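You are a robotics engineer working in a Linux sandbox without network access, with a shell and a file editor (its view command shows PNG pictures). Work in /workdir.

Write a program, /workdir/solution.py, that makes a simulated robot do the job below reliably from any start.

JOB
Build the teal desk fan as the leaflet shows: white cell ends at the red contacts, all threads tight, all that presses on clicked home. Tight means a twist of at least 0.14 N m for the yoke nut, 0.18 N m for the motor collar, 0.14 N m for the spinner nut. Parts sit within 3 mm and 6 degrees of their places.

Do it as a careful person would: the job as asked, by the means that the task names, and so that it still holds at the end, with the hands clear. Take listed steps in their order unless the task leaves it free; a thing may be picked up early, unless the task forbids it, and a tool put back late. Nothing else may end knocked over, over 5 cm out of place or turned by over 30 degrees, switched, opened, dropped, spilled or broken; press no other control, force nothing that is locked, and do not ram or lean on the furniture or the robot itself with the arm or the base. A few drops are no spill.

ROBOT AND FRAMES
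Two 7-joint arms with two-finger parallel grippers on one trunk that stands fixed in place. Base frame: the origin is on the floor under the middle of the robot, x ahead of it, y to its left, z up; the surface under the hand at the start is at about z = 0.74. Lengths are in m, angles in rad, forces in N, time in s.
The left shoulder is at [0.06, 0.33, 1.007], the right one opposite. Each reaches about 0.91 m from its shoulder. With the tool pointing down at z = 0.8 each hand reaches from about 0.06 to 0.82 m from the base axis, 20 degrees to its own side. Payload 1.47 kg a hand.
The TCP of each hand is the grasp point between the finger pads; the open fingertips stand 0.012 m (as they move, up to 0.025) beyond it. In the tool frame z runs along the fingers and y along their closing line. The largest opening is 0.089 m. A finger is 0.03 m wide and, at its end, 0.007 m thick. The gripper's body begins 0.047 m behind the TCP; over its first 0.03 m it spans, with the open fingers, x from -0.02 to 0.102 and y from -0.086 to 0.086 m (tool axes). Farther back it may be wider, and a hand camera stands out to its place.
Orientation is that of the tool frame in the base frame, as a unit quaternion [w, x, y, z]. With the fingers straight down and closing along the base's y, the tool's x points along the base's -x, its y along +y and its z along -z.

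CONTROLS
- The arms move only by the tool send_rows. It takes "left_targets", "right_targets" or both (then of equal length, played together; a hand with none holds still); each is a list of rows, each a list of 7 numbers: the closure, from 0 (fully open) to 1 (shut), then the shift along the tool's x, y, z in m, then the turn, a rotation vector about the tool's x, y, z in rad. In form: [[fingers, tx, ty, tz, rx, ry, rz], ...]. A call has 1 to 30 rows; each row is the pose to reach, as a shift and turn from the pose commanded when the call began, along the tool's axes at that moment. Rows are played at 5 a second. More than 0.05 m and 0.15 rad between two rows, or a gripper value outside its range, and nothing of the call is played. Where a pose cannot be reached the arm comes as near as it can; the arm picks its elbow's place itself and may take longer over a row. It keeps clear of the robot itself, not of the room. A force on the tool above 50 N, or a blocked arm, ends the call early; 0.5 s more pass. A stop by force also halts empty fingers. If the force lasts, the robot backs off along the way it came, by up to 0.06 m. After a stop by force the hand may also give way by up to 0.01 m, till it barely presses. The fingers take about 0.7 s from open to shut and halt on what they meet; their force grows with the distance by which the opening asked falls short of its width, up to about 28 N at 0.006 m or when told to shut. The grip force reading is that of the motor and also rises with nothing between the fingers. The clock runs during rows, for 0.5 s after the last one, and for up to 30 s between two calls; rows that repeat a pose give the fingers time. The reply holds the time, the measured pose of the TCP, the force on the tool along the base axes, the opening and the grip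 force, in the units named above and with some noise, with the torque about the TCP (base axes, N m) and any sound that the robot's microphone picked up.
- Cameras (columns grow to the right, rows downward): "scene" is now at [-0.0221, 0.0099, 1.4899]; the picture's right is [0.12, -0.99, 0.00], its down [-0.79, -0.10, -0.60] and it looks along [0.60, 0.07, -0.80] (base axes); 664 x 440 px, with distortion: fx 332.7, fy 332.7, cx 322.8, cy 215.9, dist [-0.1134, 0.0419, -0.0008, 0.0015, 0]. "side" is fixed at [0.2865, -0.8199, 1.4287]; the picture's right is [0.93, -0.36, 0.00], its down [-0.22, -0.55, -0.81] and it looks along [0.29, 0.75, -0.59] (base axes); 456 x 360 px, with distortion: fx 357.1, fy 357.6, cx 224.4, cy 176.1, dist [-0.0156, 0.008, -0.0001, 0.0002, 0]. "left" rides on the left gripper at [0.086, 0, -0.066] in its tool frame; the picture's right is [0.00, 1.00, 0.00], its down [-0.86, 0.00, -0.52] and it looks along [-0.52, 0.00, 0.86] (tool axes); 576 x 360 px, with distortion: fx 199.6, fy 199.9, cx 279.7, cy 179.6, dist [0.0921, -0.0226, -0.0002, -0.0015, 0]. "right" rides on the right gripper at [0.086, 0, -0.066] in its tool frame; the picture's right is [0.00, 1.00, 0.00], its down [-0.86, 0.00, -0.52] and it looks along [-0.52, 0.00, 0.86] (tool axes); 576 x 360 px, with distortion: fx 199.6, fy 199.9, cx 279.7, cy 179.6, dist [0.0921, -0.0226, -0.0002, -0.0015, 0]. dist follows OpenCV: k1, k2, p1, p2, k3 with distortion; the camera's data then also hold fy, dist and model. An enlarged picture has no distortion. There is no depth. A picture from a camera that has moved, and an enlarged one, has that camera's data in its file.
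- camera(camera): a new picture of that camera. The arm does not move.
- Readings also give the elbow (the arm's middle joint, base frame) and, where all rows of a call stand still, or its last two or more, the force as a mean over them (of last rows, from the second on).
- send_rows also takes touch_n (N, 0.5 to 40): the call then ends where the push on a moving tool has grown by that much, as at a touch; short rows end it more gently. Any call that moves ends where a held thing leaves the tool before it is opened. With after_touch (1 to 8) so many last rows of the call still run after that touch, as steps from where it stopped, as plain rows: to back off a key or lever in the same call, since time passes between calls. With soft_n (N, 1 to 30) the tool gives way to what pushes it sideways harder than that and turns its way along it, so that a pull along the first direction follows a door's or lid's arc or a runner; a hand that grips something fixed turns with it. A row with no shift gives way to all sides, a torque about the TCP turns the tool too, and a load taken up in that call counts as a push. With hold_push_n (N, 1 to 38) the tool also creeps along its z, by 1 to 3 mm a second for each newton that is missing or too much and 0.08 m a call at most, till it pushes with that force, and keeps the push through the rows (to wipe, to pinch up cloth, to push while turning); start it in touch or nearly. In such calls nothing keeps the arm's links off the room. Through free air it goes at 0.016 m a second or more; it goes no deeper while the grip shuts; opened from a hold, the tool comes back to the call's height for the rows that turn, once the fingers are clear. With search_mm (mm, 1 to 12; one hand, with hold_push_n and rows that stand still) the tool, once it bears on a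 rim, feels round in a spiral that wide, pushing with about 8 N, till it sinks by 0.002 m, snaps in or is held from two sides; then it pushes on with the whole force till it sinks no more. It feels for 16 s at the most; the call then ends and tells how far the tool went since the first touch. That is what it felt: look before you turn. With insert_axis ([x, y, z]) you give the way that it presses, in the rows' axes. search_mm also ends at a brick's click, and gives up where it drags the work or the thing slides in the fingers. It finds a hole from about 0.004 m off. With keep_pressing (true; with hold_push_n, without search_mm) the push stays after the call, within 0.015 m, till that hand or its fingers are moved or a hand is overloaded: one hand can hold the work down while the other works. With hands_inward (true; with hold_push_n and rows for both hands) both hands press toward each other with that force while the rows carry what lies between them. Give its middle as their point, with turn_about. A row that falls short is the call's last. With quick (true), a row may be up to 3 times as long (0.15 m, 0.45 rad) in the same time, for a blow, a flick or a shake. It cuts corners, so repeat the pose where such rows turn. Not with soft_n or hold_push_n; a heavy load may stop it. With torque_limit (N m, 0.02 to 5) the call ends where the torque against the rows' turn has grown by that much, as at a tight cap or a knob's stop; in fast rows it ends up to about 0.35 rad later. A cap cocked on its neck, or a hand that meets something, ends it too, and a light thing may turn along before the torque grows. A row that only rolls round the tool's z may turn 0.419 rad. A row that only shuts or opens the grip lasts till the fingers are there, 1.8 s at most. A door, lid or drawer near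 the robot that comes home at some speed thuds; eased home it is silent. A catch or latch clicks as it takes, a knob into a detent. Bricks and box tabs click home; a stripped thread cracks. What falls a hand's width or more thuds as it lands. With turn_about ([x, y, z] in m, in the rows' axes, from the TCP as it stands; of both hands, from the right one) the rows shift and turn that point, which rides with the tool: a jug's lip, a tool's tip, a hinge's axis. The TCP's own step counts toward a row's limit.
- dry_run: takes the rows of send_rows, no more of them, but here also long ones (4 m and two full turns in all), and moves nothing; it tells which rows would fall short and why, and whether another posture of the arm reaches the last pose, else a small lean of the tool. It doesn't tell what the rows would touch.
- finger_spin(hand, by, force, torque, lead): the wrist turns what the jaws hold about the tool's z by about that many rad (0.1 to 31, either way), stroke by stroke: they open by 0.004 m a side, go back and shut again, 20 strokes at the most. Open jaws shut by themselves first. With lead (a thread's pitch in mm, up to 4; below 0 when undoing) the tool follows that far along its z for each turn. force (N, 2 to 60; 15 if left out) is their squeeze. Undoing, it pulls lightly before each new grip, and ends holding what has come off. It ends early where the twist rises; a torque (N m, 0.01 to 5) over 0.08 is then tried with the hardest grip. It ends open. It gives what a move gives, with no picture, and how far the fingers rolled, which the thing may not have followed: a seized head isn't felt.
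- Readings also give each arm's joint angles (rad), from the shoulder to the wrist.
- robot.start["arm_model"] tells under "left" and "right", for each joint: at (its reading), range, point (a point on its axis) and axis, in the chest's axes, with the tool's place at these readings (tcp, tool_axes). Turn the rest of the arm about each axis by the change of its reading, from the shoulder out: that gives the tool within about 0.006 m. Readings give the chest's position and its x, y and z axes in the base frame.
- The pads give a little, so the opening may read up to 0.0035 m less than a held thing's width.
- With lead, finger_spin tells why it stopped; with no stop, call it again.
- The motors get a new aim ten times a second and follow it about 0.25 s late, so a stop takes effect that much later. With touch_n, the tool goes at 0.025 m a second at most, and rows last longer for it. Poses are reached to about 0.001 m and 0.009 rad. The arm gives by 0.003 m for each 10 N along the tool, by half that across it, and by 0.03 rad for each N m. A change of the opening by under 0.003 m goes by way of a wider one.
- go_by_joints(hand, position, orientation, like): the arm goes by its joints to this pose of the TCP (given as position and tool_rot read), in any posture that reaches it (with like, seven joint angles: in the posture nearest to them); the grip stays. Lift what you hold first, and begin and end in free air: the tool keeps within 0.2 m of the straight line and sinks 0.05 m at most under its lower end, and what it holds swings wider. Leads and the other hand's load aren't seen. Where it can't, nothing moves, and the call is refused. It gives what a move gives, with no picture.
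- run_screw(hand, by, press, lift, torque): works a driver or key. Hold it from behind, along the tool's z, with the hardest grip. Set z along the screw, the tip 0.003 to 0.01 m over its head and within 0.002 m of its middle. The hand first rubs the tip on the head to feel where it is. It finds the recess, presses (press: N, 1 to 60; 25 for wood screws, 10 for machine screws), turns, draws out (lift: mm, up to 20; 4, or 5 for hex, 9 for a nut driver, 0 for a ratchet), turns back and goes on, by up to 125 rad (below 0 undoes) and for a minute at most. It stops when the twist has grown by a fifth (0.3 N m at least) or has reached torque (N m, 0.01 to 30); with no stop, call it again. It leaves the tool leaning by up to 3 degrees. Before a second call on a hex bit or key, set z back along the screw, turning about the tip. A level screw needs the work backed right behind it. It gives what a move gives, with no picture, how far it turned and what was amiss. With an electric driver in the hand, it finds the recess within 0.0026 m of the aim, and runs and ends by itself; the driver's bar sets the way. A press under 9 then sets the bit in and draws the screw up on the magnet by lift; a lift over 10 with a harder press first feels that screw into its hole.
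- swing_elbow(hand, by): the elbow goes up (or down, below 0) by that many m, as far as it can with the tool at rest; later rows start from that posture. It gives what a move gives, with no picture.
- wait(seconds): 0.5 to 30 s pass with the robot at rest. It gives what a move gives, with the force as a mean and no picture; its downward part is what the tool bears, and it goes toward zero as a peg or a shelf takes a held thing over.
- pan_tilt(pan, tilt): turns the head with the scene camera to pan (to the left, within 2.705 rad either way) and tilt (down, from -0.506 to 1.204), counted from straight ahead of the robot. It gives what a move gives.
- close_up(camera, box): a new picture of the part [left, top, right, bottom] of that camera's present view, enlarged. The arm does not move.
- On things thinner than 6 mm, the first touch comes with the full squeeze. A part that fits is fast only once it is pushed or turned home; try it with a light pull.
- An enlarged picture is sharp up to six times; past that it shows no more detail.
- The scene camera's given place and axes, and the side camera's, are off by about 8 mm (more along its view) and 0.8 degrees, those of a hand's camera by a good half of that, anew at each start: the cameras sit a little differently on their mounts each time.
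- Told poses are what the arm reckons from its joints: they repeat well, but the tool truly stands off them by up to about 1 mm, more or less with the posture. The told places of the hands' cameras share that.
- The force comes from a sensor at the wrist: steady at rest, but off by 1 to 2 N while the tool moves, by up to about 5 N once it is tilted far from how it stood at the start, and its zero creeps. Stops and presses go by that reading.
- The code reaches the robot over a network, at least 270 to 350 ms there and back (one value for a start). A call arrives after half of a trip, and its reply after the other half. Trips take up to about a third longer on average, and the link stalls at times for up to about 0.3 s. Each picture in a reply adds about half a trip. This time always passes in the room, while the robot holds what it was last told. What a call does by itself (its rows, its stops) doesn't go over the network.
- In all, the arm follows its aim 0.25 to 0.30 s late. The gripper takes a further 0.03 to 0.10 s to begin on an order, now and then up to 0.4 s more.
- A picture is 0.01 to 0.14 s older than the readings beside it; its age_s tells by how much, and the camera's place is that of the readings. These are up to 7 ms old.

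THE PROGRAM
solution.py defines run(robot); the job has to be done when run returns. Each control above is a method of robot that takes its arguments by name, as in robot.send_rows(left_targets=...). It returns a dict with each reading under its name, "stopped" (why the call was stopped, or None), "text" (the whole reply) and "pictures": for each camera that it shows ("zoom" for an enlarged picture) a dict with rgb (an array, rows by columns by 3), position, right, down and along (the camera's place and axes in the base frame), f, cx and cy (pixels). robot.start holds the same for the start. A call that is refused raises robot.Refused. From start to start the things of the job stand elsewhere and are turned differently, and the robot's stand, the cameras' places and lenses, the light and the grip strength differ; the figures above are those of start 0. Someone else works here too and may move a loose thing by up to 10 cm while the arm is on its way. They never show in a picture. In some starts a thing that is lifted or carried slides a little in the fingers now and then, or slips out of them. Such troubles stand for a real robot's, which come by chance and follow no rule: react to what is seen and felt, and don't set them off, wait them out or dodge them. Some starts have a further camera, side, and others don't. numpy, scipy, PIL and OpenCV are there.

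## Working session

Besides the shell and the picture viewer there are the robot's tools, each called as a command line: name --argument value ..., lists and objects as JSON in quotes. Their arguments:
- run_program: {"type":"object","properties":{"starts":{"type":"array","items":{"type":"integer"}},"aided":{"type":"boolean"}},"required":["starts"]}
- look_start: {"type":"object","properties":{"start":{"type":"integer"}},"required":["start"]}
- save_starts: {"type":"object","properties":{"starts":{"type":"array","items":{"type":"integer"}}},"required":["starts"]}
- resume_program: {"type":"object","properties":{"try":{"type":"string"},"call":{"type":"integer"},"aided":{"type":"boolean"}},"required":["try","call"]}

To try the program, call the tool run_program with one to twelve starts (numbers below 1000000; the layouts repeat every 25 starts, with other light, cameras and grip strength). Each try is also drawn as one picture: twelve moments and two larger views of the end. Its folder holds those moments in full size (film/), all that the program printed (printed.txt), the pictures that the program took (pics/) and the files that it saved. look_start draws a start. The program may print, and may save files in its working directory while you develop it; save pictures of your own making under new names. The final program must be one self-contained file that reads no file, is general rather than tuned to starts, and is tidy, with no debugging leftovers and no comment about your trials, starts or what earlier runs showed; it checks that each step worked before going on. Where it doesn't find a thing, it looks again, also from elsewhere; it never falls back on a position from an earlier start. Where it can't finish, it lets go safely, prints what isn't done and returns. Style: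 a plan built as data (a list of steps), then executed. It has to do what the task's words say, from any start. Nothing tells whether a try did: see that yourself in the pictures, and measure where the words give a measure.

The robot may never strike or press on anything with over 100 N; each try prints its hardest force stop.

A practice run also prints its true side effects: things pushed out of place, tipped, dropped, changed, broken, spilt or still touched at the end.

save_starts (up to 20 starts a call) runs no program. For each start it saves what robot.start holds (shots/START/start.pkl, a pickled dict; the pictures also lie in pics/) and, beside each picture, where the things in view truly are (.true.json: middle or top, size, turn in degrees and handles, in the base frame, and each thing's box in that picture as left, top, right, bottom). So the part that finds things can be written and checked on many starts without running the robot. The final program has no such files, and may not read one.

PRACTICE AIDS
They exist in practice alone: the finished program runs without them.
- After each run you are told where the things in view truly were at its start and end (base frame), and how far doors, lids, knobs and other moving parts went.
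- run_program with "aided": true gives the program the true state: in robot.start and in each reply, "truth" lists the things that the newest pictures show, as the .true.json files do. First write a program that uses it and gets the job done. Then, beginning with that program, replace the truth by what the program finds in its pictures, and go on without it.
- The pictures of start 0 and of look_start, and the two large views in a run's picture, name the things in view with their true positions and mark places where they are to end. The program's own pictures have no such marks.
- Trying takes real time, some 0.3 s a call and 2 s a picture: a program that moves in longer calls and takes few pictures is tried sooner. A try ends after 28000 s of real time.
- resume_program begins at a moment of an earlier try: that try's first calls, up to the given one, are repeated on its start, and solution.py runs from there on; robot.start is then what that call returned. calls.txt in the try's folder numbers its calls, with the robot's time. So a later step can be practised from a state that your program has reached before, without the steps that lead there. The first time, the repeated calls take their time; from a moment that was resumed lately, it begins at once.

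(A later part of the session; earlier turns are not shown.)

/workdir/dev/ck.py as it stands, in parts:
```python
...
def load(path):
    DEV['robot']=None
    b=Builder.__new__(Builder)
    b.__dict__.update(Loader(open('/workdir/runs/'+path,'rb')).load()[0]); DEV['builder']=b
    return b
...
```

```bash
cd /workdir/runs; grep -v "seen\|candidate" 017_start2/log.txt | tail -50 | cut -c1-200
```

```text
[103 192s] press 1.50 [-0.42  0.02  1.69] [ 0.3  0.  -0.8] [] 
[104 193s] press 0.80 [-0.32  0.02  1.09] [ 0.4  0.1 -0.9] [] 
[105 194s] press 0.10 [-0.32 -0.08  0.29] [ 0.1  0.  -0.7] [] 
[106 195s] press -0.60 [-0.22  0.02  0.19] [ 0.3  0.3 -0.3] [] 
[107 196s] press -1.30 [-0.12  0.12  0.09] [-0.3 -0.5  2.2] [] 
[108 197s] press -2.25 [-0.12  0.12  0.09] [-0.7 -1.2  4.7] [] 
[108 197s] height 0.09 
[112 200s] locate weight2 0.91 0.88 [ 0.28 -0.18  0.    0.    0.   -2.12] 1.54 #35
[112 200s] after weight2 [ -52.08   14.18    4.      0.      0.   3139.47] [] 
[112 200s] CHECKPOINT 3 call 112 real 260 
[112 200s] === STEP 3 weight 
[116 207s] spot weight1 0.99 #36
[118 210s] last look weight1 0.94 0.74 1.00 [-0.23 -0.3   0.    0.    0.   -1.52] #37
[120 214s] shut weight1 64.00 64.00 [ 1.5 -2.1  0.2] None 
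[124 222s] held weight1 0.74 [-2.24  0.06  0.93 -0.03 -4.02 -0.56] SLID 1.00 [ -5.28  -0.57   4.19   2.39 129.93  -1.19] #38
[126 225s] set down [-0.11 -0.08 -2.17] [ 1.9 -2.  -0.6] 
[132 233s] spot weight1 0.63 #39
[134 236s] last look weight1 0.60 0.49 1.00 [-0.4   0.83  0.    0.    0.    5.32] #40
[136 239s] shut weight1 20.00 12.00 [0.3 0.2 0.8] None 
[137 242s] TROUBLE the fingers did not get the weight1 
[139 243s] spot weight1 0.62 #41
[141 245s] last look weight1 0.61 0.44 1.00 [0.53 1.78 0.   0.   0.   3.84] #42
[143 249s] shut weight1 20.00 12.00 [-0.2 -0.1  0.5] None 
[144 251s] TROUBLE the fingers did not get the weight1 
[146 252s] spot weight1 0.63 #43
[148 255s] last look weight1 0.60 0.47 1.00 [ 0.23  0.73  0.    0.    0.   -2.58] #44
[150 258s] shut weight1 20.00 12.00 [-0.3  0.2  0.3] None 
[151 261s] TROUBLE the fingers did not get the weight1 
[153 262s] spot weight1 0.63 #45
[155 264s] last look weight1 0.60 0.46 1.00 [0.57 0.76 0.   0.   0.   1.39] #46
[157 268s] shut weight1 20.00 12.00 [ 0.  -0.2  0.5] None 
[158 270s] TROUBLE the fingers did not get the weight1 
[160 271s] spot weight1 0.64 #47
[162 273s] last look weight1 0.62 0.46 1.00 [0.39 0.5  0.   0.   0.   2.47] #48
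[164 277s] shut weight1 20.00 12.00 [0.5 0.  0.5] None 
[165 279s] TROUBLE the fingers did not get the weight1 
[167 280s] spot weight1 0.63 #49
[169 282s] last look weight1 0.60 0.44 1.00 [0.57 1.81 0.   0.   0.   2.02] #50
[171 286s] shut weight1 20.00 12.00 [0.1 0.  0.3] None 
[172 288s] TROUBLE the fingers did not get the weight1 
[174 289s] spot weight1 0.62 #51
[176 291s] last look weight1 0.62 0.44 1.00 [0.46 1.6  0.   0.   0.   1.28] #52
[178 295s] shut weight1 20.00 12.00 [0.4 0.2 0.4] None 
[179 297s] TROUBLE the fingers did not get the weight1 
[182 303s] spot weight1 0.71 #53
[182 303s] spot clip1 0.68 #54
[184 306s] last look weight1 0.53 0.40 1.00 [0.06 0.78 0.   0.   0.   0.21] #55
[186 310s] shut weight1 20.00 12.00 [0.2 0.1 0.5] None 
[187 312s] TROUBLE the fingers did not get the weight1 
[189 316s] CHECKPOINT 99 call 189 real 372 
```

View /workdir/runs/017_start5/film.png

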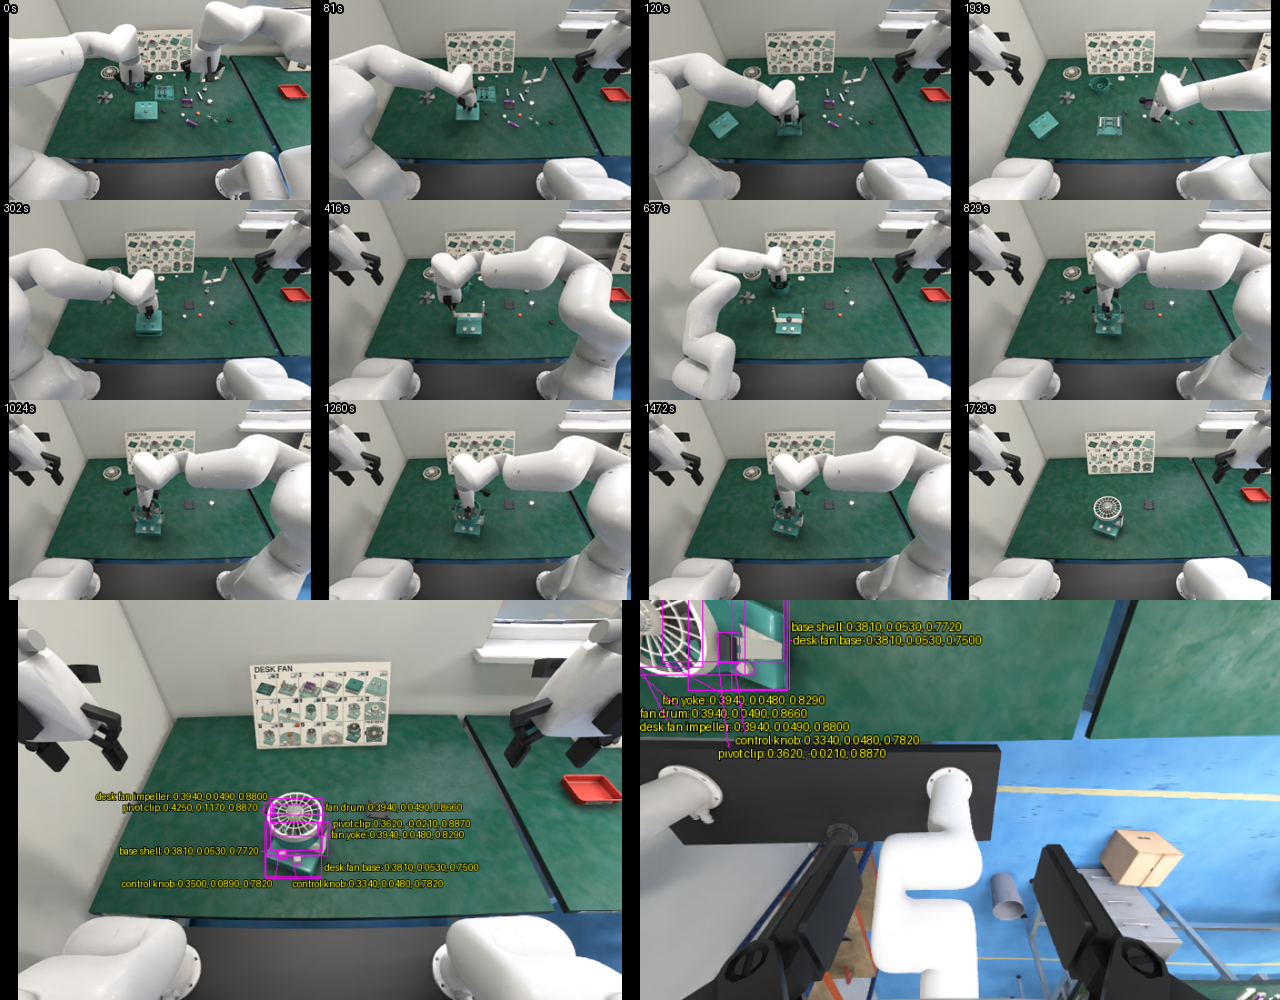

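```bash
cd /workdir/runs; for s in 5 7 4; do echo == $s; grep "CHECKPOINT" 017_start$s/log.txt | awk '{printf "%s:%s ", $4,$6}'; echo; done; awk '/STEP 11 /,/STEP 12 /' 017_start5/log.txt | grep -v "press\|spot" | cut -c1-150 | head -120
```

```text
== 5
0:0 1:10 2:57 3:81 4:104 5:129 6:156 7:176 8:200 9:222 10:258 11:279 12:367 13:392 14:418 15:456 16:481 17:544 18:567 19:989 20:991 21:1025 99:1049 
== 7
0:0 1:10 2:64 3:85 4:126 5:152 6:177 7:198 8:220 9:248 10:268 11:304 12:388 13:427 14:452 15:490 16:513 17:563 18:586 19:824 20:826 21:848 99:871 
== 4
0:0 1:10 2:43 3:66 4:89 5:120 6:146 7:169 8:208 9:237 10:264 11:284 12:366 13:391 14:414 15:500 16:523 17:577 18:601 19:732 20:743 21:765 99:800 
[279 433s] === STEP 11 yoke nut 
[283 440s] last look nut 0.93 0.86 1.00 [-0.19 -0.25  0.    0.    0.    0.  ] #78
[285 444s] shut nut 29.30 30.00 [-0.2  0.1 -0.3] None 
[290 451s] held nut 0.83 [ 0.81  0.23 -0.64 -0.16 -3.7   0.  ] free 0.85 [  0.79   0.24  -0.62  -3.39 -12.61   0.04] #79
[291 451s] locate shell 0.83 0.54 [ 0.08  0.96  0.    0.    0.   -2.7 ] 1.12 #80
[293 457s] lower [ 0.61  0.24 10.45] [-0.4  0.1 -0.7] [] None 
[299 464s] height 8.05 
[300 467s] stroke 1.70 [ 0.2  -0.94  7.65] [-1.5 -2.8  4.9] 0.04 29.30 [] None 
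[302 474s] stroke 1.70 [ 0.19 -0.56  7.75] [-0.6  0.2  1.7] 0.02 29.50 [] None 
[304 480s] stroke 1.70 [ 0.21 -0.39  7.55] [-0.9 -0.3  2.2] 0.03 30.00 [] None 
[306 486s] stroke 1.70 [-0.19  0.2   7.14] [0.5 2.3 2. ] 0.00 29.50 [] None 
[308 491s] stroke 1.70 [ 0.36 -0.08  6.44] [-0.1 -0.4  2.4] 0.03 29.30 [] None 
[310 496s] stroke 1.70 [ 0.3  -0.01  6.05] [-0.3  2.8  2. ] 0.02 30.00 [] None 
[312 502s] stroke 1.70 [0.01 0.35 5.84] [0.4 2.6 1.6] 0.01 30.00 [] None 
[314 508s] stroke 1.70 [0.04 0.65 5.54] [-0.6  2.4  0.9] 0.03 29.30 [] None 
[316 513s] stroke 1.70 [0.39 0.44 4.95] [0.2 1.9 1.7] 0.00 29.30 [] None 
[318 519s] stroke 1.70 [0.39 0.04 4.35] [-0.5  0.   2.1] 0.02 30.00 [] None 
[320 524s] stroke 1.70 [0.37 0.47 3.74] [-0.2  2.6  1.8] 0.01 30.00 [] None 
[322 530s] stroke 1.70 [ 0.34 -0.15  3.74] [-0.7  0.1  2.4] 0.02 29.50 [] None 
[324 536s] stroke 1.70 [0.29 0.14 3.25] [-0.2  0.   2.2] 0.03 29.30 [] None 
[326 541s] stroke 1.70 [0.21 0.3  2.74] [0.2 2.4 1.7] 0.00 30.00 [] None 
[328 547s] stroke 1.70 [ 0.59 -0.03  2.24] [-0.7 -0.4  2.4] 0.00 30.00 [] None 
[330 553s] stroke 1.70 [ 0.52 -0.13  1.95] [1.  0.4 1.8] 0.03 29.50 [] None 
[332 558s] stroke 1.70 [0.12 0.4  1.54] [0.  2.6 1.6] 0.02 29.30 [] None 
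[334 564s] stroke 1.70 [0.37 0.37 0.74] [0.4 2.5 1.6] 0.00 30.00 [] None 
[336 570s] stroke 1.70 [-0.04  0.42  0.34] [0.2 2.2 1.6] -0.01 30.00 [] None 
[338 575s] stroke 1.70 [0.46 0.32 0.64] [-0.1  2.4  1.9] 0.03 29.50 [] None 
[340 581s] stroke 1.70 [0.69 0.14 0.45] [-0.1  0.   2.2] 0.03 29.30 [] None 
[342 586s] stroke 1.20 [ 0.35  0.1  -0.26] [-0.8  2.4  1.6] 0.00 29.50 [] None 
[344 591s] tighten 0.07 4.70 0.03 30.00 [] 
[345 592s] tighten 0.14 4.80 0.03 30.00 [] 
[346 594s] tighten 0.22 6.90 0.03 30.00 [] 
[347 595s] tighten 0.29 7.00 0.03 30.00 [] 
[348 596s] tighten 0.36 5.40 0.06 30.00 [] 
[349 598s] tighten 0.41 5.40 0.09 30.00 [] 
[350 599s] tighten 0.46 8.10 0.11 30.00 [] 
[351 601s] tighten 0.50 7.10 0.14 30.00 [] 
[352 602s] tighten 0.53 6.90 0.14 30.00 [] 
[353 604s] tighten 0.57 7.40 0.16 30.00 [] 
[354 605s] tighten 0.60 7.30 0.17 30.00 [] 
[355 607s] tighten 0.64 7.40 0.14 30.00 [] 
[356 608s] tighten 0.67 5.50 0.15 30.00 [] 
[357 610s] tighten 0.72 7.00 0.13 30.00 [] 
[358 611s] tighten 0.75 7.10 0.11 30.00 [] 
[359 612s] tighten 0.79 5.30 0.10 29.50 [] 
[360 614s] tighten 0.83 6.80 0.05 29.50 [] 
[361 615s] tighten 0.90 5.10 0.15 29.30 [] 
[362 617s] tighten 0.93 7.40 0.16 29.30 [] 
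[363 618s] tighten 0.96 7.20 0.20 28.80 [] 
[364 620s] tighten 1.00 5.70 0.22 28.80 [] 
[367 622s] locate nut 0.84 0.95 [ 1.25 -0.47  0.    0.    0.    0.  ] 0.00 #81
[367 622s] after nut [  -0.63   15.18   32.9     0.      0.   2420.8 ] [] 
[367 622s] CHECKPOINT 12 call 367 real 785 
[367 622s] === STEP 12 drum 
```

```bash
cd /workdir/runs; awk '/STEP 16 /,/STEP 17 /' 017_start5/log.txt | grep -v "press\|spot" | cut -c1-150 | head -70;  awk '/STEP 18 /,/STEP 19 /' 017_start4/log.txt | grep -v "press\|spot" | cut -c1-150 | head -140
```

```text
[481 788s] === STEP 16 motor collar 
[485 794s] last look collar 0.93 0.90 1.00 [-0.2  -0.23  0.    0.    0.    0.  ] #106
[487 798s] shut collar 46.10 46.30 [ 0.1  0.1 -0.3] None 
[490 803s] held collar 0.94 [ 0.59  0.26 -0.61  0.16 -4.59  0.  ] free 0.94 [  0.48   0.25  -0.47   0.56 -11.2   -0.  ] #107
[492 807s] set down [0.07 0.06 0.86] [-0.1 -0.2 -0.1] 
[498 815s] last look collar 0.93 0.85 1.00 [ 0.17 -0.23  0.    0.    0.    0.  ] #109
[500 819s] shut collar 46.10 46.30 [ 0.2  0.4 -0.5] None 
[504 824s] held collar 0.93 [ 0.79  0.26 -0.67  0.31 -7.41  0.  ] free 0.95 [  0.61   0.25  -0.53   1.09 -13.05   0.  ] #110
[505 824s] locate motor 0.78 0.94 [ 0.08  0.36  0.    0.    0.   -0.  ] 10.61 #111
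[507 834s] lower [ 0.3  -0.07  8.87] [ 0.1  0.2 -0.5] [] None 
[512 840s] height 7.07 
[513 845s] stroke 2.80 [-0.58  0.02  6.07] [-0.5 -0.6  2.3] 0.04 46.10 [] None 
[515 855s] stroke 2.80 [-0.09 -1.02  5.56] [-0.2  0.6  0.2] 0.02 45.20 [] None 
[517 861s] stroke 2.80 [-0.39 -0.82  4.76] [-0.1  0.2  0.1] 0.02 45.20 [] None 
[519 868s] stroke 2.80 [-0.01 -0.68  3.87] [-0.7  0.8  2.5] 0.01 45.60 [] None 
[521 875s] stroke 2.80 [-0.33 -1.25  3.17] [-0.7 -0.9  2.6] 0.04 46.10 [] None 
[523 882s] stroke 2.80 [-0.28 -0.67  1.66] [ 0.2  1.2 -0.1] -0.01 45.60 [] None 
[525 888s] stroke 1.25 [ 1.38 -0.3   1.46] [ 0.  -0.7  2.3] 0.03 44.80 [] None 
[527 893s] tighten 0.09 3.20 0.03 45.60 [] 
[528 894s] tighten 0.17 4.50 0.04 45.60 [] 
[529 896s] tighten 0.26 6.40 0.04 45.60 [] 
[530 898s] tighten 0.34 6.40 0.04 45.60 [] 
[531 899s] tighten 0.43 6.50 0.04 45.60 [] 
[532 900s] tighten 0.51 6.10 0.04 45.60 [] 
[533 902s] tighten 0.59 5.60 0.04 45.60 [] 
[534 903s] tighten 0.68 5.90 0.04 45.60 [] 
[535 905s] tighten 0.76 6.70 0.04 45.60 [] 
[536 906s] tighten 0.84 5.50 0.04 45.20 [] 
[537 908s] tighten 0.92 7.10 0.07 45.20 [] 
[538 909s] tighten 1.00 7.60 0.12 45.20 [] 
[539 911s] tighten 1.05 7.60 0.19 45.20 [] 
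[540 912s] tighten 1.09 7.10 0.26 45.20 [] 
[544 916s] locate collar 0.88 0.91 [-0.2  -0.25  0.    0.    0.    0.  ] 0.00 #112
[544 916s] after collar [   0.24    0.21    9.8     0.      0.   2970.8 ] [] 
[544 916s] CHECKPOINT 17 call 544 real 1176 
[544 916s] === STEP 17 impeller 
[601 980s] === STEP 18 spinner nut 
[606 989s] last look spinner 0.87 0.65 1.00 [-0.21  0.47  0.    0.    0.    0.  ] #122
[608 993s] shut spinner 22.00 22.40 [-1.4 -0.8  0.3] None 
[612 1000s] held spinner 0.79 [-1.    0.42  0.14  0.02  0.84  0.  ] free 0.80 [-0.93  0.44  0.06  0.12 13.79 -0.  ] #123
[613 1000s] locate motor 0.80 0.09 [-0.25  0.58  0.    0.    0.    0.  ] 24.96 #124
[615 1007s] lower [0.58 0.56 7.86] [-1.3 -0.9  0.3] [] None 
[621 1014s] height 5.36 
[622 1019s] stroke 2.80 [-0.18  0.67  4.86] [-1.3  0.1  3.4] 0.00 22.00 [] None 
[624 1028s] stroke 2.80 [-0.5   0.93  4.26] [-1.4 -0.4  3. ] 0.00 21.60 [] None 
[626 1035s] stroke 2.80 [-0.22  0.63  3.96] [-1.9 -1.6  3.4] 0.01 22.00 [] None 
[628 1041s] stroke 2.80 [-0.26  1.07  3.86] [-1.5 -0.7  2.9] 0.01 21.60 [] None 
[630 1048s] stroke 2.80 [-0.46  1.47  3.56] [-0.9  0.3  2.6] 0.01 21.60 [] None 
[632 1054s] stroke 2.80 [-0.14  0.64  2.76] [-1.7 -1.2  3. ] 0.02 21.60 [] None 
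[634 1061s] stroke 2.80 [-0.4   0.63  2.26] [-1.8 -0.9  3.1] 0.01 21.60 [] None 
[636 1067s] stroke 2.80 [-0.28  0.68  1.56] [-1.4 -0.7  2.9] 0.02 22.00 [] None 
[638 1074s] stroke 2.80 [-0.3   0.44  1.16] [-1.8 -0.6  3. ] 0.00 21.60 [] None 
[640 1080s] stroke 2.80 [-0.52  1.13  0.96] [-1.2 -1.   3.1] 0.00 22.00 [] None 
[642 1086s] stroke 2.80 [-0.63  1.01  0.16] [-1.3 -0.8  0.7] -0.01 21.60 [] None 
[644 1093s] stroke 2.80 [-0.38  0.59  0.16] [-1.5 -1.6  3.1] 0.00 22.00 [] None 
[646 1099s] stroke 2.80 [-0.26  1.19 -0.24] [-1.4 -0.7  3.2] 0.00 21.60 [] None 
[648 1104s] stroke 0.50 [ 0.1  -0.46 -0.54] [-1.3 -1.6  2.8] -0.01 22.00 [] None 
[650 1109s] tighten 0.08 3.50 -0.01 21.60 [] 
[651 1110s] tighten 0.17 4.00 -0.01 21.60 [] 
[652 1112s] tighten 0.26 5.20 0.00 21.60 [] 
[653 1113s] tighten 0.34 7.00 0.00 21.60 [] 
[654 1115s] tighten 0.43 6.50 0.01 21.60 [] 
[655 1116s] tighten 0.51 5.80 -0.04 21.60 [] 
[656 1118s] tighten 0.61 6.10 0.04 21.60 [] 
[657 1119s] tighten 0.67 5.40 0.04 21.60 [] 
[658 1121s] tighten 0.74 7.10 0.04 21.60 [] 
[659 1122s] tighten 0.81 5.40 0.04 21.60 [] 
[660 1124s] tighten 0.87 7.00 0.04 21.60 [] 
[661 1125s] tighten 0.94 7.00 0.07 21.60 [] 
[662 1127s] tighten 1.00 7.20 0.07 21.60 [] 
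[663 1128s] tighten 1.05 6.80 0.10 21.60 [] 
[664 1130s] tighten 1.10 7.10 0.11 21.60 [] 
[665 1131s] tighten 1.14 5.50 0.12 21.60 [] 
[666 1133s] tighten 1.18 7.10 0.16 21.60 [] 
[667 1134s] tighten 1.21 7.30 0.14 21.60 [] 
[668 1136s] tighten 1.24 6.90 0.15 21.60 [] 
[669 1137s] tighten 1.28 7.20 0.12 21.60 [] 
[670 1138s] tighten 1.31 7.30 0.17 21.60 [] 
[671 1140s] tighten 1.35 7.30 0.18 21.60 [] 
[672 1142s] tighten 1.38 7.20 0.19 21.60 [] 
[673 1143s] tighten 1.42 6.90 0.19 21.60 [] 
[674 1145s] tighten 1.46 5.40 0.17 21.60 [] 
[675 1146s] tighten 1.49 7.10 0.18 21.60 [] 
[676 1148s] tighten 1.53 6.90 0.14 22.00 [] 
[677 1149s] tighten 1.56 6.60 0.15 22.00 [] 
[678 1151s] tighten 1.60 5.70 0.15 22.00 [] 
[679 1152s] tighten 1.63 6.70 0.13 22.00 [] 
[680 1154s] tighten 1.66 7.20 0.11 22.00 [] 
[681 1155s] tighten 1.71 7.00 0.10 22.00 [] 
[682 1157s] tighten 1.76 5.70 0.10 21.60 [] 
[683 1158s] tighten 1.80 7.50 0.04 21.60 [] 
[684 1160s] tighten 1.86 7.60 0.07 21.60 [] 
[685 1161s] tighten 1.92 7.80 0.08 21.60 [] 
[686 1162s] tighten 1.97 7.00 0.13 21.60 [] 
[687 1164s] tighten 2.01 7.10 0.13 21.60 [] 
[688 1166s] tighten 2.04 7.40 0.14 21.60 [] 
[689 1167s] tighten 2.08 7.20 0.14 21.60 [] 
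[690 1168s] tighten 2.11 7.10 0.15 21.60 [] 
[691 1170s] tighten 2.15 6.60 0.14 21.60 [] 
[692 1172s] tighten 2.18 7.30 0.15 21.60 [] 
[693 1173s] tighten 2.22 7.50 0.16 21.60 [] 
[694 1174s] tighten 2.25 7.10 0.16 21.60 [] 
[695 1176s] tighten 2.29 7.00 0.16 21.60 [] 
[696 1178s] tighten 2.32 7.40 0.19 21.60 [] 
[697 1179s] tighten 2.35 7.20 0.20 21.60 [] 
[698 1180s] tighten 2.39 7.30 0.20 21.60 [] 
[699 1182s] tighten 2.42 7.80 0.16 21.60 [] 
[700 1183s] tighten 2.46 6.90 0.20 21.60 [] 
[701 1185s] tighten 2.49 7.50 0.15 21.60 [] 
[702 1186s] tighten 2.53 7.40 0.19 21.60 [] 
[703 1188s] tighten 2.56 7.70 0.17 21.60 [] 
[704 1189s] tighten 2.60 6.90 0.20 21.60 [] 
[705 1191s] tighten 2.63 6.80 0.18 22.00 [] 
[706 1192s] tighten 2.67 7.60 0.14 22.00 [] 
[707 1194s] tighten 2.70 7.40 0.13 22.00 [] 
[708 1195s] tighten 2.74 6.90 0.15 22.00 [] 
[709 1197s] tighten 2.78 7.40 0.11 22.00 [] 
[710 1198s] tighten 2.82 7.60 0.12 22.00 [] 
[712 1204s] stroke 2.80 [ 0.72 -0.52 -1.03] [-1.8 -1.   1.2] -0.17 22.00 [] stopped in row 2 (right hand): the torque grew by the amount asked; the co
[714 1208s] tighten 0.08 3.80 0.05 21.60 [] 
[715 1209s] tighten 0.14 3.50 0.17 22.00 [] 
[716 1211s] tighten 0.18 4.60 0.19 22.00 [] 
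[717 1212s] tighten 0.21 4.80 0.17 22.00 [] 
[718 1214s] tighten 0.25 5.90 0.16 22.00 [] 
[719 1215s] tighten 0.28 6.70 0.13 22.00 [] 
[720 1217s] tighten 0.32 6.70 0.13 22.00 [] 
[721 1218s] tighten 0.36 6.50 0.11 22.00 [] 
[722 1220s] tighten 0.39 6.10 0.11 21.60 [] 
[723 1221s] tighten 0.43 6.20 0.09 21.60 [] 
[724 1223s] tighten 0.48 5.00 0.08 21.60 [] 
[725 1224s] tighten 0.53 6.50 0.07 21.60 [] 
[726 1226s] tighten 0.59 5.90 0.14 21.60 [] 
[727 1227s] tighten 0.62 6.40 0.17 21.60 [] 
[728 1229s] tighten 0.66 6.10 0.23 21.60 [] 
[732 1233s] locate spinner 0.79 0.97 [ 1.09 -2.24  0.    0.    0.    0.  ] 0.00 #125
[732 1233s] after spinner [  -0.69    2.39   46.5     0.      0.   2970.8 ] [] 
[732 1233s] CHECKPOINT 19 call 732 real 1906 
[732 1233s] === STEP 19 yoke square on the shell 
```

```bash
cd /workdir/runs; for s in 5 7; do echo == $s; awk '/STEP 18 /,/STEP 19 /' 017_start$s/log.txt | awk '/stroke/{printf "\nS%s z%s t%s: ", $4,$(NF-8),$0~/stopped/} /tighten/{printf "%d ", $6*100}' | tail -n +13; echo; done; for s in 4 7; do echo == nut $s; awk '/STEP 11 /,/STEP 12 /' 017_start$s/log.txt | awk '/stroke/{printf "\nS%s t%s: ", $4,$0~/stopped/} /tighten/{printf "%d ", $6*100}' | tail -n +22; echo;  awk '/STEP 16 /,/STEP 17 /' 017_start$s/log.txt | awk '/stroke/{printf "\nS%s t%s: ", $4,$0~/stopped/} /tighten/{printf "%d ", $6*100}' | tail -n +7; echo; done; grep -h -o "grip force[^;]*" 017_start5/replies.txt | sort | uniq -c | sort -rn | head -5; grep -h "askew\|squared" 017_start[457]/log.txt
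```

```text
== 5
S2.80 z0.5 t0: 
S2.80 z-1.1 t0: 
S0.50 z0. t0: 2 2 2 2 2 3 3 4 4 2 3 5 6 8 8 9 11 12 11 12 14 10 12 9 10 9 9 9 10 8 8 6 8 10 16 12 14 13 13 13 13 15 15 14 16 15 15 14 12 11 12 12 11 10 9 8 8 6 
S2.80 zasked; t1: 7 5 0 11 9 12 13 8 13 14 12 12 11 8 7 6 3 4 8 11 15 16 19 17 14 15 15 14 15 13 12 13 12 11 8 8 8 8 14 15 16 14 13 14 13 14 12 11 11 11 10 8 3 10 8 13 14 15 15 12 14 14 13 13 13 11 
S2.80 zasked; t1: 8 7 12 14 12 11 11 9 8 7 4 4 9 14 13 14 12 13 12 11 9 10 9 9 12 13 13 11 12 14 14 15 14 15 13 14 12 13 13 13 11 9 13 12 12 9 7 9 14 15 14 13 13 13 12 12 12 13 12 14 14 15 10 9 8 6 14 15 
S2.80 zasked; t1: -1 8 9 12 14 15 14 14 13 14 12 11 10 9 7 6 5 4 15 15 17 15 11 13 12 13 15 16 13 13 10 9 9 7 10 14 14 17 15 15 15 14 14 14 14 13 13 12 9 7 7 8 15 17 16 17 15 14 16 16 16 15 14 14 13 12 10 10 
S2.80 zasked; t1: 10 8 5 5 3 8 10 9 13 16 14 15 15 13 13 10 9 9 8 6 4 9 13 15 13 15 14 12 14 9 11 11 10 8 7 6 10 14 20 16 15 15 20 20 20 13 13 13 12 11 10 8 2 4 15 16 17 17 16 16 17 16 15 13 13 
S2.80 zasked; t1: 7 11 13 14 9 12 11 8 8 4 4 6 15 15 16 16 15 15 13 12 10 10 8 6 6 3 14 15 16 24 
== 7
S2.80 z-0.17 t0: 
S2.80 z-0.37 t0: 
S0.50 z-0.31 t0: 0 0 1 1 2 2 3 0 6 7 7 7 10 7 8 8 5 7 5 10 9 11 14 9 14 14 13 13 14 16 17 16 18 14 19 15 16 14 14 13 13 14 12 11 11 12 11 10 9 6 11 14 15 14 14 15 15 14 15 
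S2.80 zasked; t1: 6 14 17 18 18 18 19 17 15 16 13 8 10 6 7 6 11 14 18 17 16 14 17 18 15 15 15 15 20 13 10 9 10 9 7 8 12 15 16 17 17 17 17 17 17 17 17 14 13 11 10 11 9 8 6 13 15 16 17 17 19 18 16 17 16 16 14 15 14 12 5 
S2.80 zasked; t1: 6 14 14 14 11 11 9 8 5 7 13 17 22 
== nut 4
S1.70 t0: 
S1.20 t0: 1 2 3 7 10 12 15 15 16 18 18 21 21 22 
S2.80 t0: 
S1.25 t0: 1 1 1 1 0 1 1 0 5 6 14 15 21 14 11 25 
== nut 7
S1.70 t0: 
S1.20 t0: 2 2 4 7 9 12 12 12 1 14 15 18 18 19 21 22 
S2.80 t0: 
S1.25 t0: 1 0 1 4 2 3 3 4 4 9 12 18 23 33 
[734 1236s] askew -3.63 
[739 1246s] squared 31.20 [-1.5 -1.   0.4] [] 
[743 1251s] askew 0.33 
[991 1640s] askew 0.00 
[826 1424s] askew 0.00 
```

```bash
cd /workdir/runs; grep -A12 "^\[666\]" 017_start4/replies.txt | cut -c1-600; for s in 4 5 7; do grep -i -o "right_grip_force[^,;]*" 017_start$s/replies.txt | sort | uniq -c | sort -rn | head -4; done; grep -l finger_spin */replies.txt */calls.txt
```

```text
[666] send_rows {} [(3, [1.0, 0.0, -0.0, 0.0006, -0.0, 0.0, 0.036])]
clock: 1132.6
left_position: [0.2704, 0.33, 1.2202]
left_tool_rot: [-0.001, 1.0, 0.0, -0.001]
left_wrist_force: [0.5, 0.3, -0.4]
left_mean force: [0.5, 0.34, -0.56]
left_wrist_torque: [-0.05, 0.07, 0.0]
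left_finger_gap: 0.0884
left_grip_force: 0.1
left_joint angles: [0.0, -0.71, 0.0, 1.885, -0.002, 1.969, 0.0]
left_elbow: [-0.0908, 0.33, 1.2629]
right_position: [0.5184, -0.0253, 0.9169]
right_tool_rot: [-0.002, 0.995, 0.103, 0.003]
    101 right_grip_force: 0.1
     83 right_grip_force: 0.0
     74 right_grip_force: 27.9
     61 right_grip_force: 27.8
    110 right_grip_force: 0.1
    106 right_grip_force: 0.0
     98 right_grip_force: 19.9
     91 right_grip_force: 20.0
    126 right_grip_force: 0.1
    120 right_grip_force: 0.0
     61 right_grip_force: 26.8
     60 right_grip_force: 26.9
```

```bash
cd /workdir/runs; for r in 01[0-5]_start*; do n=$(grep -c "spinner" $r/log.txt 2>/dev/null); echo $r $n $(grep -i -o "right_grip_force[^,;]*" $r/replies.txt | awk '$2>5' | sort | uniq -c | sort -rn | head -1); done; grep -n "STEP" 014_start6/log.txt | tail -5; awk '/STEP.*spinner/,/STEP.*grille/' 014_start6/log.txt | grep -v "press\|spot" | tail -22 | cut -c1-170
python - <<'E'
import re,numpy as np
t=open('/workdir/runs/017_start5/replies.txt').read()
v=np.array([eval(x) for x in re.findall(r'left_wrist_torque: (\[.*?\])',t)])[600:980]
print(v.mean(0),v.std(0))
E
```

```text
010_start0 8 26 right_grip_force: 27.7
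010_start1 2 21 right_grip_force: 28.0
010_start3 2 12 right_grip_force: 27.9
010_start4 2 12 right_grip_force: 28.1
011_start0 0 11 right_grip_force: 27.0
012_start0 0 13 right_grip_force: 28.0
013_start0 0 70 right_grip_force: 27.9
014_start2 2 16 right_grip_force: 27.9
014_start5 2 32 right_grip_force: 19.9
014_start6 13 34 right_grip_force: 27.7
014_start7 7 32 right_grip_force: 27.0
015_start7 0
340:[490 810s] === STEP 15 collar 
373:[545 924s] === STEP 16 impeller 
388:[568 959s] === STEP 17 spinner nut 
430:[639 1113s] === STEP 18 grille 
451:[675 1169s] === STEP 19 cap 
[602 1020s] stroke 1 4.69 [-0.29 -0.57  4.09] 2.81 [-0.2  0.   2.6] [0.02 0.06 0.01] 22.00 [] None 
[604 1027s] stroke 2 4.39 [0.01 0.33 4.29] 2.81 [-0.3  0.7  2.3] [0.01 0.08 0.01] 21.70 [] None 
[606 1033s] stroke 3 3.79 [-0.19 -0.27  3.49] 2.80 [-0.1 -1.1  1.8] [-0.05  0.04 -0.01] 22.00 [] None 
[608 1040s] stroke 4 3.19 [ 0.01 -0.37  2.99] 2.80 [-0.5  0.5  2.1] [-0.06  0.04  0.01] 21.70 [] None 
[610 1046s] stroke 5 2.79 [-0.09  0.03  2.29] 2.81 [-0.5  0.8  2.4] [-0.03  0.02  0.01] 22.00 [] None 
[612 1052s] stroke 6 2.29 [-0.29 -0.17  1.39] 2.80 [ 0.3 -0.1 -0.4] [-0.02  0.   -0.03] 21.70 [] None 
[614 1059s] stroke 7 1.79 [0.01 0.03 1.49] 2.81 [-0.2  0.4  2.4] [-0.05  0.    0.01] 21.70 [] None 
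[616 1065s] stroke 8 1.39 [-0.39 -0.27  0.69] 2.81 [-0.2  0.   1.9] [0.01 0.07 0.  ] 21.70 [] None 
[618 1072s] stroke 9 0.79 [-0.19 -0.47  0.29] 2.80 [-0.5  0.6  2.4] [-0.07  0.    0.01] 21.70 [] None 
[620 1078s] stroke 10 0.39 [ 0.01 -0.57 -0.11] 2.81 [-0.6  0.4  2. ] [-0.02  0.03  0.01] 21.70 [] None 
[622 1084s] stroke 11 0.09 [ 0.01 -0.17 -0.51] 2.81 [-0.5  0.4  1.9] [-0.01  0.03  0.01] 21.70 [] None 
[624 1091s] stroke 12 -0.41 [ 0.01 -0.17 -0.81] 2.81 [-0.2 -1.4  1.8] [-0.05  0.03  0.01] 22.00 [] None 
[626 1097s] stroke 13 -0.71 [-0.39 -0.27 -0.91] 1.31 [ 0.  -0.3 -0.1] [-0.02  0.01 -0.17] 21.70 [] stopped in row 5 (left hand): the torque grew by the amount asked; the 
[631 1104s] tighten [ 0.71 -0.77 -0.21] 0.09 [-1.2  1.5  7.8] [-0.01  0.05  0.11] 21.70 [] 
[632 1106s] tighten [ 0.41 -0.77 -0.31] 0.18 [0.  0.8 6.1] [-0.06  0.05  0.16] 21.70 [] 
[633 1107s] tighten [ 0.61 -1.07 -0.31] 0.28 [-0.7  0.8  6.5] [0.03 0.07 0.15] 21.70 [] 
[634 1108s] tighten [ 0.41 -1.17 -0.31] 0.38 [-0.5  0.3  6.1] [-0.05  0.05  0.22] 21.70 [] 
[635 1109s] tighten [ 0.41 -1.17 -0.41] 0.48 [-0.8  0.4  5.9] [-0.05  0.04  0.28] 21.70 [] 
[639 1113s] locate spinner 0.85 0.88 [-0.49 -0.51  0.    0.    0.   -0.  ] #134
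[639 1113s] after spinner [    0.44     0.55    46.5     -0.      -0.   -3050.59] [] 
[639 1113s] CHECKPOINT 18 call 639 real 1383 
[639 1113s] === STEP 18 grille 
[-0.07864353  0.02179811 -0.00176656] [0.02494895 0.02207494 0.00840811]
```

```bash
cd /workdir/runs/017_start4; ls fits | grep -i spinner; python - <<'E'
import cv2,glob,numpy as np,pickle
ims=[]
for n in (122,123,125):
    d=pickle.load(open(f'fits/{n:03d}.pkl','rb')); im=d['rgb'][...,::-1]; im=cv2.resize(im,None,fx=420/im.shape[0],fy=420/im.shape[0],interpolation=cv2.INTER_CUBIC); ims.append(im)
cv2.imwrite('/workdir/v/a.png',np.hstack(ims))
E
```

```text
063_spot_spinner.jpg
121_spot_spinner.jpg
122_last look_spinner.jpg
123_held_spinner.jpg
125_locate_spinner.jpg
```

View /workdir/v/a.png

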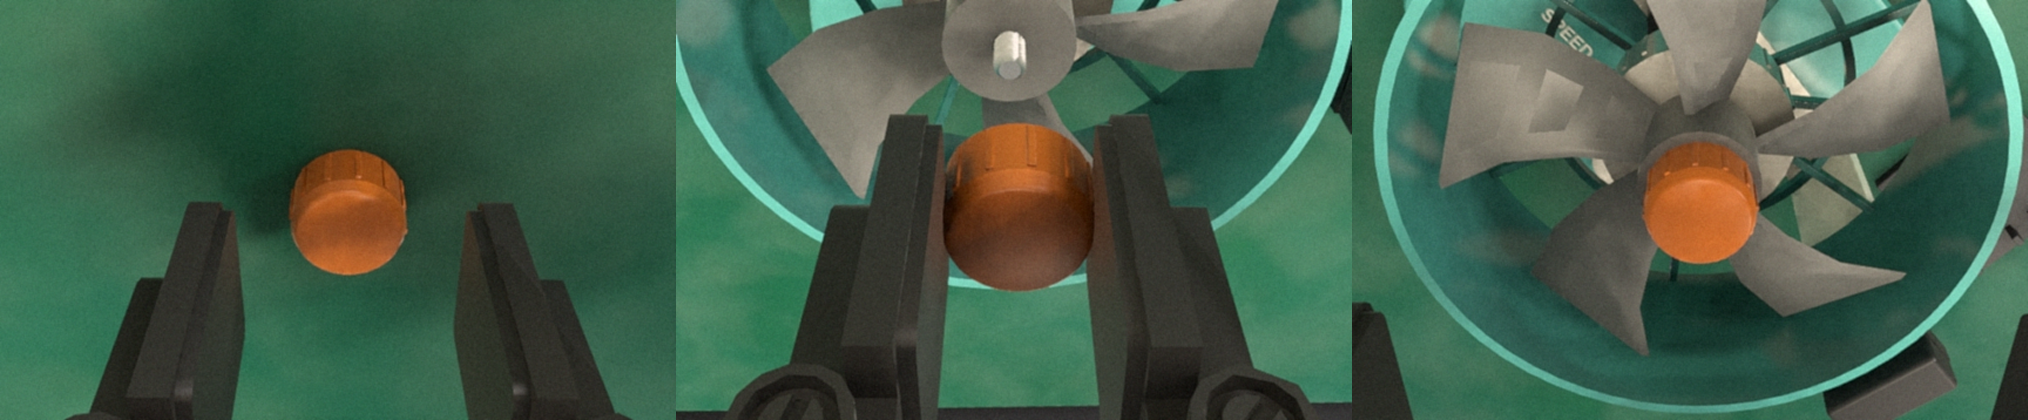

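```bash
cd /workdir/runs; awk '/STEP 18 /,/STEP 19 /' 017_start5/log.txt | grep -v "press\|spot" | sed -n 18,26p | cut -c1-150; sed -n 612,620p 017_start5/calls.txt | cut -c1-200
cat > /workdir/solution.py <<'E'
import numpy as np, math
def run(robot):
    S='right'
    def rows(r, **kw):
        rep = robot.send_rows(right_targets=[[float(x) for x in row] for row in r], **kw)
        return rep
    def show(rep):
        return f"{rep[S+'_wrist_torque'][2]*100:.0f}/{rep[S+'_wrist_force'][2]:.0f}/{rep[S+'_finger_gap']*1000:.1f}"
    def back(angle, dz=0.0):
        n=int(abs(angle)/0.4)+1
        return rows([[0.65,0,0,0,0,0,0]]+[[0.65,0,0,0,0,0,-angle*(k+1)/n] for k in range(n)]+[[0.65,0,0,dz,0,0,-angle],[1,0,0,dz,0,0,-angle]])
    print(robot.start['right_position'], robot.start['right_joint angles'])
    out=[]
    for k in range(20):
        rep=rows([[1,0,0,0.0006*(k<3),0,0,0.1]]); out.append(show(rep))
    print('A 0.1 x1', *out)
    back(2.0, -0.0018)
    out=[]
    for k in range(10):
        rep=rows([[1,0,0,0.0006*(k<3),0,0,0.2]]); out.append(show(rep))
    print('B 0.2 x1', *out)
    for k in range(3):
        rep=robot.wait(seconds=0.7); print('wait', show(rep))
    back(2.0, -0.0018)
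    out=[]
    for k in range(20):
        rep=rows([[1,0,0,0,0,0,0.1]]); out.append(show(rep))
    print('C nopush', *out)
    back(2.0)
    for lim in (0.18,0.21,0.24):
        j=rep=rows([[1,0,0,0,0,0,0]])
        rep=rows([[1,0,0,0,0,0,0.05*(k+1)] for k in range(30)], torque_limit=lim)
        turned=rep['right_joint angles'][6]-j['right_joint angles'][6]
        print('D',lim,show(rep),round(turned,2),rep['stopped'])
        back(abs(turned))
    rep=robot.finger_spin(hand=S, by=2.0, force=60, torque=0.22)
    print([l for l in rep['text'].splitlines() if not l.startswith(('left','chest','head'))])
E
```

```text
[608 1051s] stroke 2.80 [ 0.26 -0.46  1.01] [-0.5 -0.4  2.8] 0.02 21.60 [] None 
[610 1058s] stroke 2.80 [-0.02  0.06  0.5 ] [0.6 1.9 1.6] 0.02 22.00 [] None 
[612 1064s] stroke 2.80 [ 0.23 -1.1   0.41] [-0.4 -0.2  2.5] 0.02 21.60 [] None 
[614 1069s] stroke 0.50 [ 0.65 -0.    0.  ] [-0.5 -0.2  2.5] 0.02 22.00 [] None 
[616 1074s] tighten 0.08 4.40 0.02 22.00 [] 
[617 1075s] tighten 0.15 4.20 0.02 22.00 [] 
[618 1077s] tighten 0.22 5.60 0.02 22.00 [] 
[619 1078s] tighten 0.30 6.80 0.02 22.00 [] 
[620 1080s] tighten 0.38 6.80 0.02 22.00 [] 
612 1064.0 s send_rows
613 1068.0 s send_rows
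614 1069.3 s send_rows
615 1072.3 s send_rows
616 1073.8 s send_rows
617 1075.3 s send_rows
618 1076.7 s send_rows
619 1078.2 s send_rows
620 1079.7 s send_rows
```

resume_program --try "017_start5" --call 615 --aided true

```text
start 5: the program ran to its end; ended at 1172 s after 66 calls; force stops 0; side effects: none; picture: runs/018_start5/film.png
truly, at the start (base frame, m): desk fan base middle [0.618, -0.059, 0.75], turned -2.0 degrees; steel weight middle [0.619, -0.203, 0.75], turned 90.0 degrees; steel weight middle [0.575, -0.291, 0.75], turned 102.0 degrees; fan yoke middle [0.739, -0.403, 0.795], turned -76.0 degrees; fan drum middle [0.676, 0.119, 0.766], turned 93.0 degrees; fan motor middle [0.628, -0.336, 0.767], turned 58.0 degrees; desk fan impeller middle [0.585, 0.342, 0.749], turned -28.0 degrees; fan cell middle [0.541, -0.201, 0.755], turned -95.0 degrees; fan cell middle [0.379, -0.205, 0.749], turned 56.0 degrees; dial board middle [0.405, -0.335, 0.758], turned 46.0 degrees; base shell middle [0.466, 0.058, 0.765], turned 90.0 degrees; control knob middle [0.782, -0.144, 0.747], turned -5.0 degrees; control knob middle [0.435, -0.161, 0.747], turned 45.0 degrees; yoke nut middle [0.393, -0.437, 0.748], turned -154.0 degrees; pivot clip middle [0.905, -0.342, 0.747], turned -54.0 degrees; pivot clip middle [0.468, -0.048, 0.747], turned -68.0 degrees
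truly, at the end (base frame, m): desk fan base middle [0.379, 0.049, 0.75], turned -95.0 degrees; steel weight middle [0.397, 0.098, 0.754], turned 84.0 degrees; steel weight middle [0.389, -0.004, 0.754], turned -95.0 degrees; fan yoke middle [0.393, 0.047, 0.829], turned -99.0 degrees; fan drum middle [0.393, 0.047, 0.866], turned 81.0 degrees; fan motor middle [0.393, 0.047, 0.871], turned 79.0 degrees; desk fan impeller middle [0.393, 0.047, 0.88], turned -55.0 degrees; fan cell middle [0.409, 0.046, 0.758], turned -95.0 degrees; fan cell middle [0.375, 0.049, 0.757], turned -95.0 degrees; dial board middle [0.337, 0.052, 0.766], turned 85.0 degrees; base shell middle [0.379, 0.049, 0.772], turned -95.0 degrees; control knob middle [0.335, 0.031, 0.782], turned 65.0 degrees; control knob middle [0.339, 0.074, 0.782], turned 10.0 degrees; yoke nut middle [0.393, 0.047, 0.788], turned -87.0 degrees; pivot clip middle [0.405, 0.122, 0.887], turned -99.0 degrees; pivot clip middle [0.381, -0.028, 0.887], turned -100.0 degrees
[0.3929, 0.0473, 0.9179] [0.749, 0.159, 0.105, 1.995, -0.023, 0.988, -0.506]
A 0.1 x1 1/4/22.0 1/4/22.0 1/5/22.0 1/6/22.0 2/5/22.0 4/5/22.0 5/5/21.6 3/4/21.6 8/3/21.6 11/3/21.6 13/3/21.6 14/4/21.6 19/3/21.6 14/3/21.6 14/2/22.0 9/2/22.0 7/2/21.6 2/2/21.6 19/0/21.6 15/-0/21.6
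B 0.2 x1 13/1/21.6 8/2/22.0 4/2/21.6 14/2/21.6 9/2/22.0 4/0/21.6 16/-0/21.6 12/0/22.0 7/-0/21.6 16/-0/21.6
wait 10/-0/21.6
wait 8/-0/21.6
wait 7/-0/21.6
C nopush 17/-0/21.6 19/-0/21.6 14/-0/22.0 8/-0/22.0 8/-0/21.6 6/-0/21.6 12/-0/21.6 16/-0/21.6 15/-0/21.6 14/-0/22.0 9/-0/22.0 7/-0/21.6 5/-0/21.6 17/-0/21.6 18/-0/21.6 14/-1/22.0 11/-0/22.0 8/-0/21.6 4/-0/21.6 15/-0/21.6
D 0.18 -3/-0/21.6 0.14 stopped in row 4 (right hand): the torque grew by the amount asked; the commanded pose is now the measured one
D 0.21 1/0/21.6 0.19 stopped in row 5 (right hand): the torque grew by the amount asked; the commanded pose is now the measured one
D 0.24 18/0/21.6 1.48 None
['clock: 1171.8', 'right_position: [0.3928, 0.0469, 0.9161]', 'right_tool_rot: [0.001, 0.948, -0.317, 0.0]', 'right_wrist_force: [-0.3, 0.6, -0.1]', 'right_mean force: [-0.39, 0.48, -0.17]', 'right_wrist_torque: [-0.08, -0.02, -0.01]', 'right_finger_gap: 0.0336', 'right_grip_force: 0.1', 'right_joint angles: [0.705, 0.164, 0.15, 1.995, -0.03, 0.988, 1.515]', 'right_elbow: [0.1299, -0.2602, 1.2878]', 'fingers rolled: 2.007', 'strokes: 2']
```

```bash
cd /workdir/runs/017_start2; grep "held\|set down\|shut" log.txt | head -14 | cut -c1-200; python - <<'E'
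import cv2,glob,numpy as np
ims=[cv2.imread(glob.glob(f'fits/{n:03d}_*.jpg')[0]) for n in (36,37,38,39)]
ims=[cv2.resize(i,None,fx=400/i.shape[0],fy=400/i.shape[0]) for i in ims]
w=max(i.shape[1] for i in ims)
ims=[np.pad(i,((0,0),(0,w-i.shape[1]),(0,0))) for i in ims]
cv2.imwrite('/workdir/v/a.png',np.vstack([np.hstack(ims[:2]),np.hstack(ims[2:])]))
E
```

```text
[25 64s] shut board 50.00 49.70 [-0.1 -0.1  0.2] None 
[30 69s] held board 0.74 [ 0.51 -0.18 -0.35 -0.   -0.47  2.75] free 0.75 [ 0.72 -0.17 -0.57  0.36 -4.52  3.81] #11
[32 73s] set down [ 0.22 -0.48  0.15] [-0.1  0.   0.1] 
[40 84s] shut base 72.90 73.30 [-1.   0.5  2.6] None 
[44 90s] held base 0.76 [ 0.8  -0.27 -0.56 -0.11 -4.12  3.2 ] free 0.76 [ 0.83 -0.28 -0.63 -0.23 -6.    3.64] #14
[46 94s] set down [ 0.37 -0.    0.57] [-0.5  0.2  0.2] 
[65 136s] shut yoke 8.10 8.00 [ 0.3 -0.5  2. ] None 
[69 140s] held yoke 0.89 [ 0.76  0.67 -0.8   2.83 -7.61 -3.02] free 0.89 [ 1.01  0.67 -0.96  3.6  -8.69 -3.45] #27
[71 144s] set down [-0.35  0.01  1.02] [ 0.3 -0.5  0.8] 
[79 157s] shut weight2 64.00 64.00 [-0.1 -0.7  2. ] None 
[84 166s] held weight2 0.91 [ 0.3   0.23 -0.8   0.02 -5.86 -0.94] free 0.95 [-1.91  0.02  0.79  0.45 48.53 -1.51] #30
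[86 170s] set down [ 0.22 -0.64  0.97] [ 0.5 -0.3  1. ] 
[94 180s] shut weight2 64.00 64.00 [0.1 0.  0.1] None 
[99 186s] held weight2 0.94 [-0.86  0.59  0.01 -0.2   4.52  2.11] free 0.97 [-0.62  0.89 -0.17  0.26 11.75  2.55] #33
```

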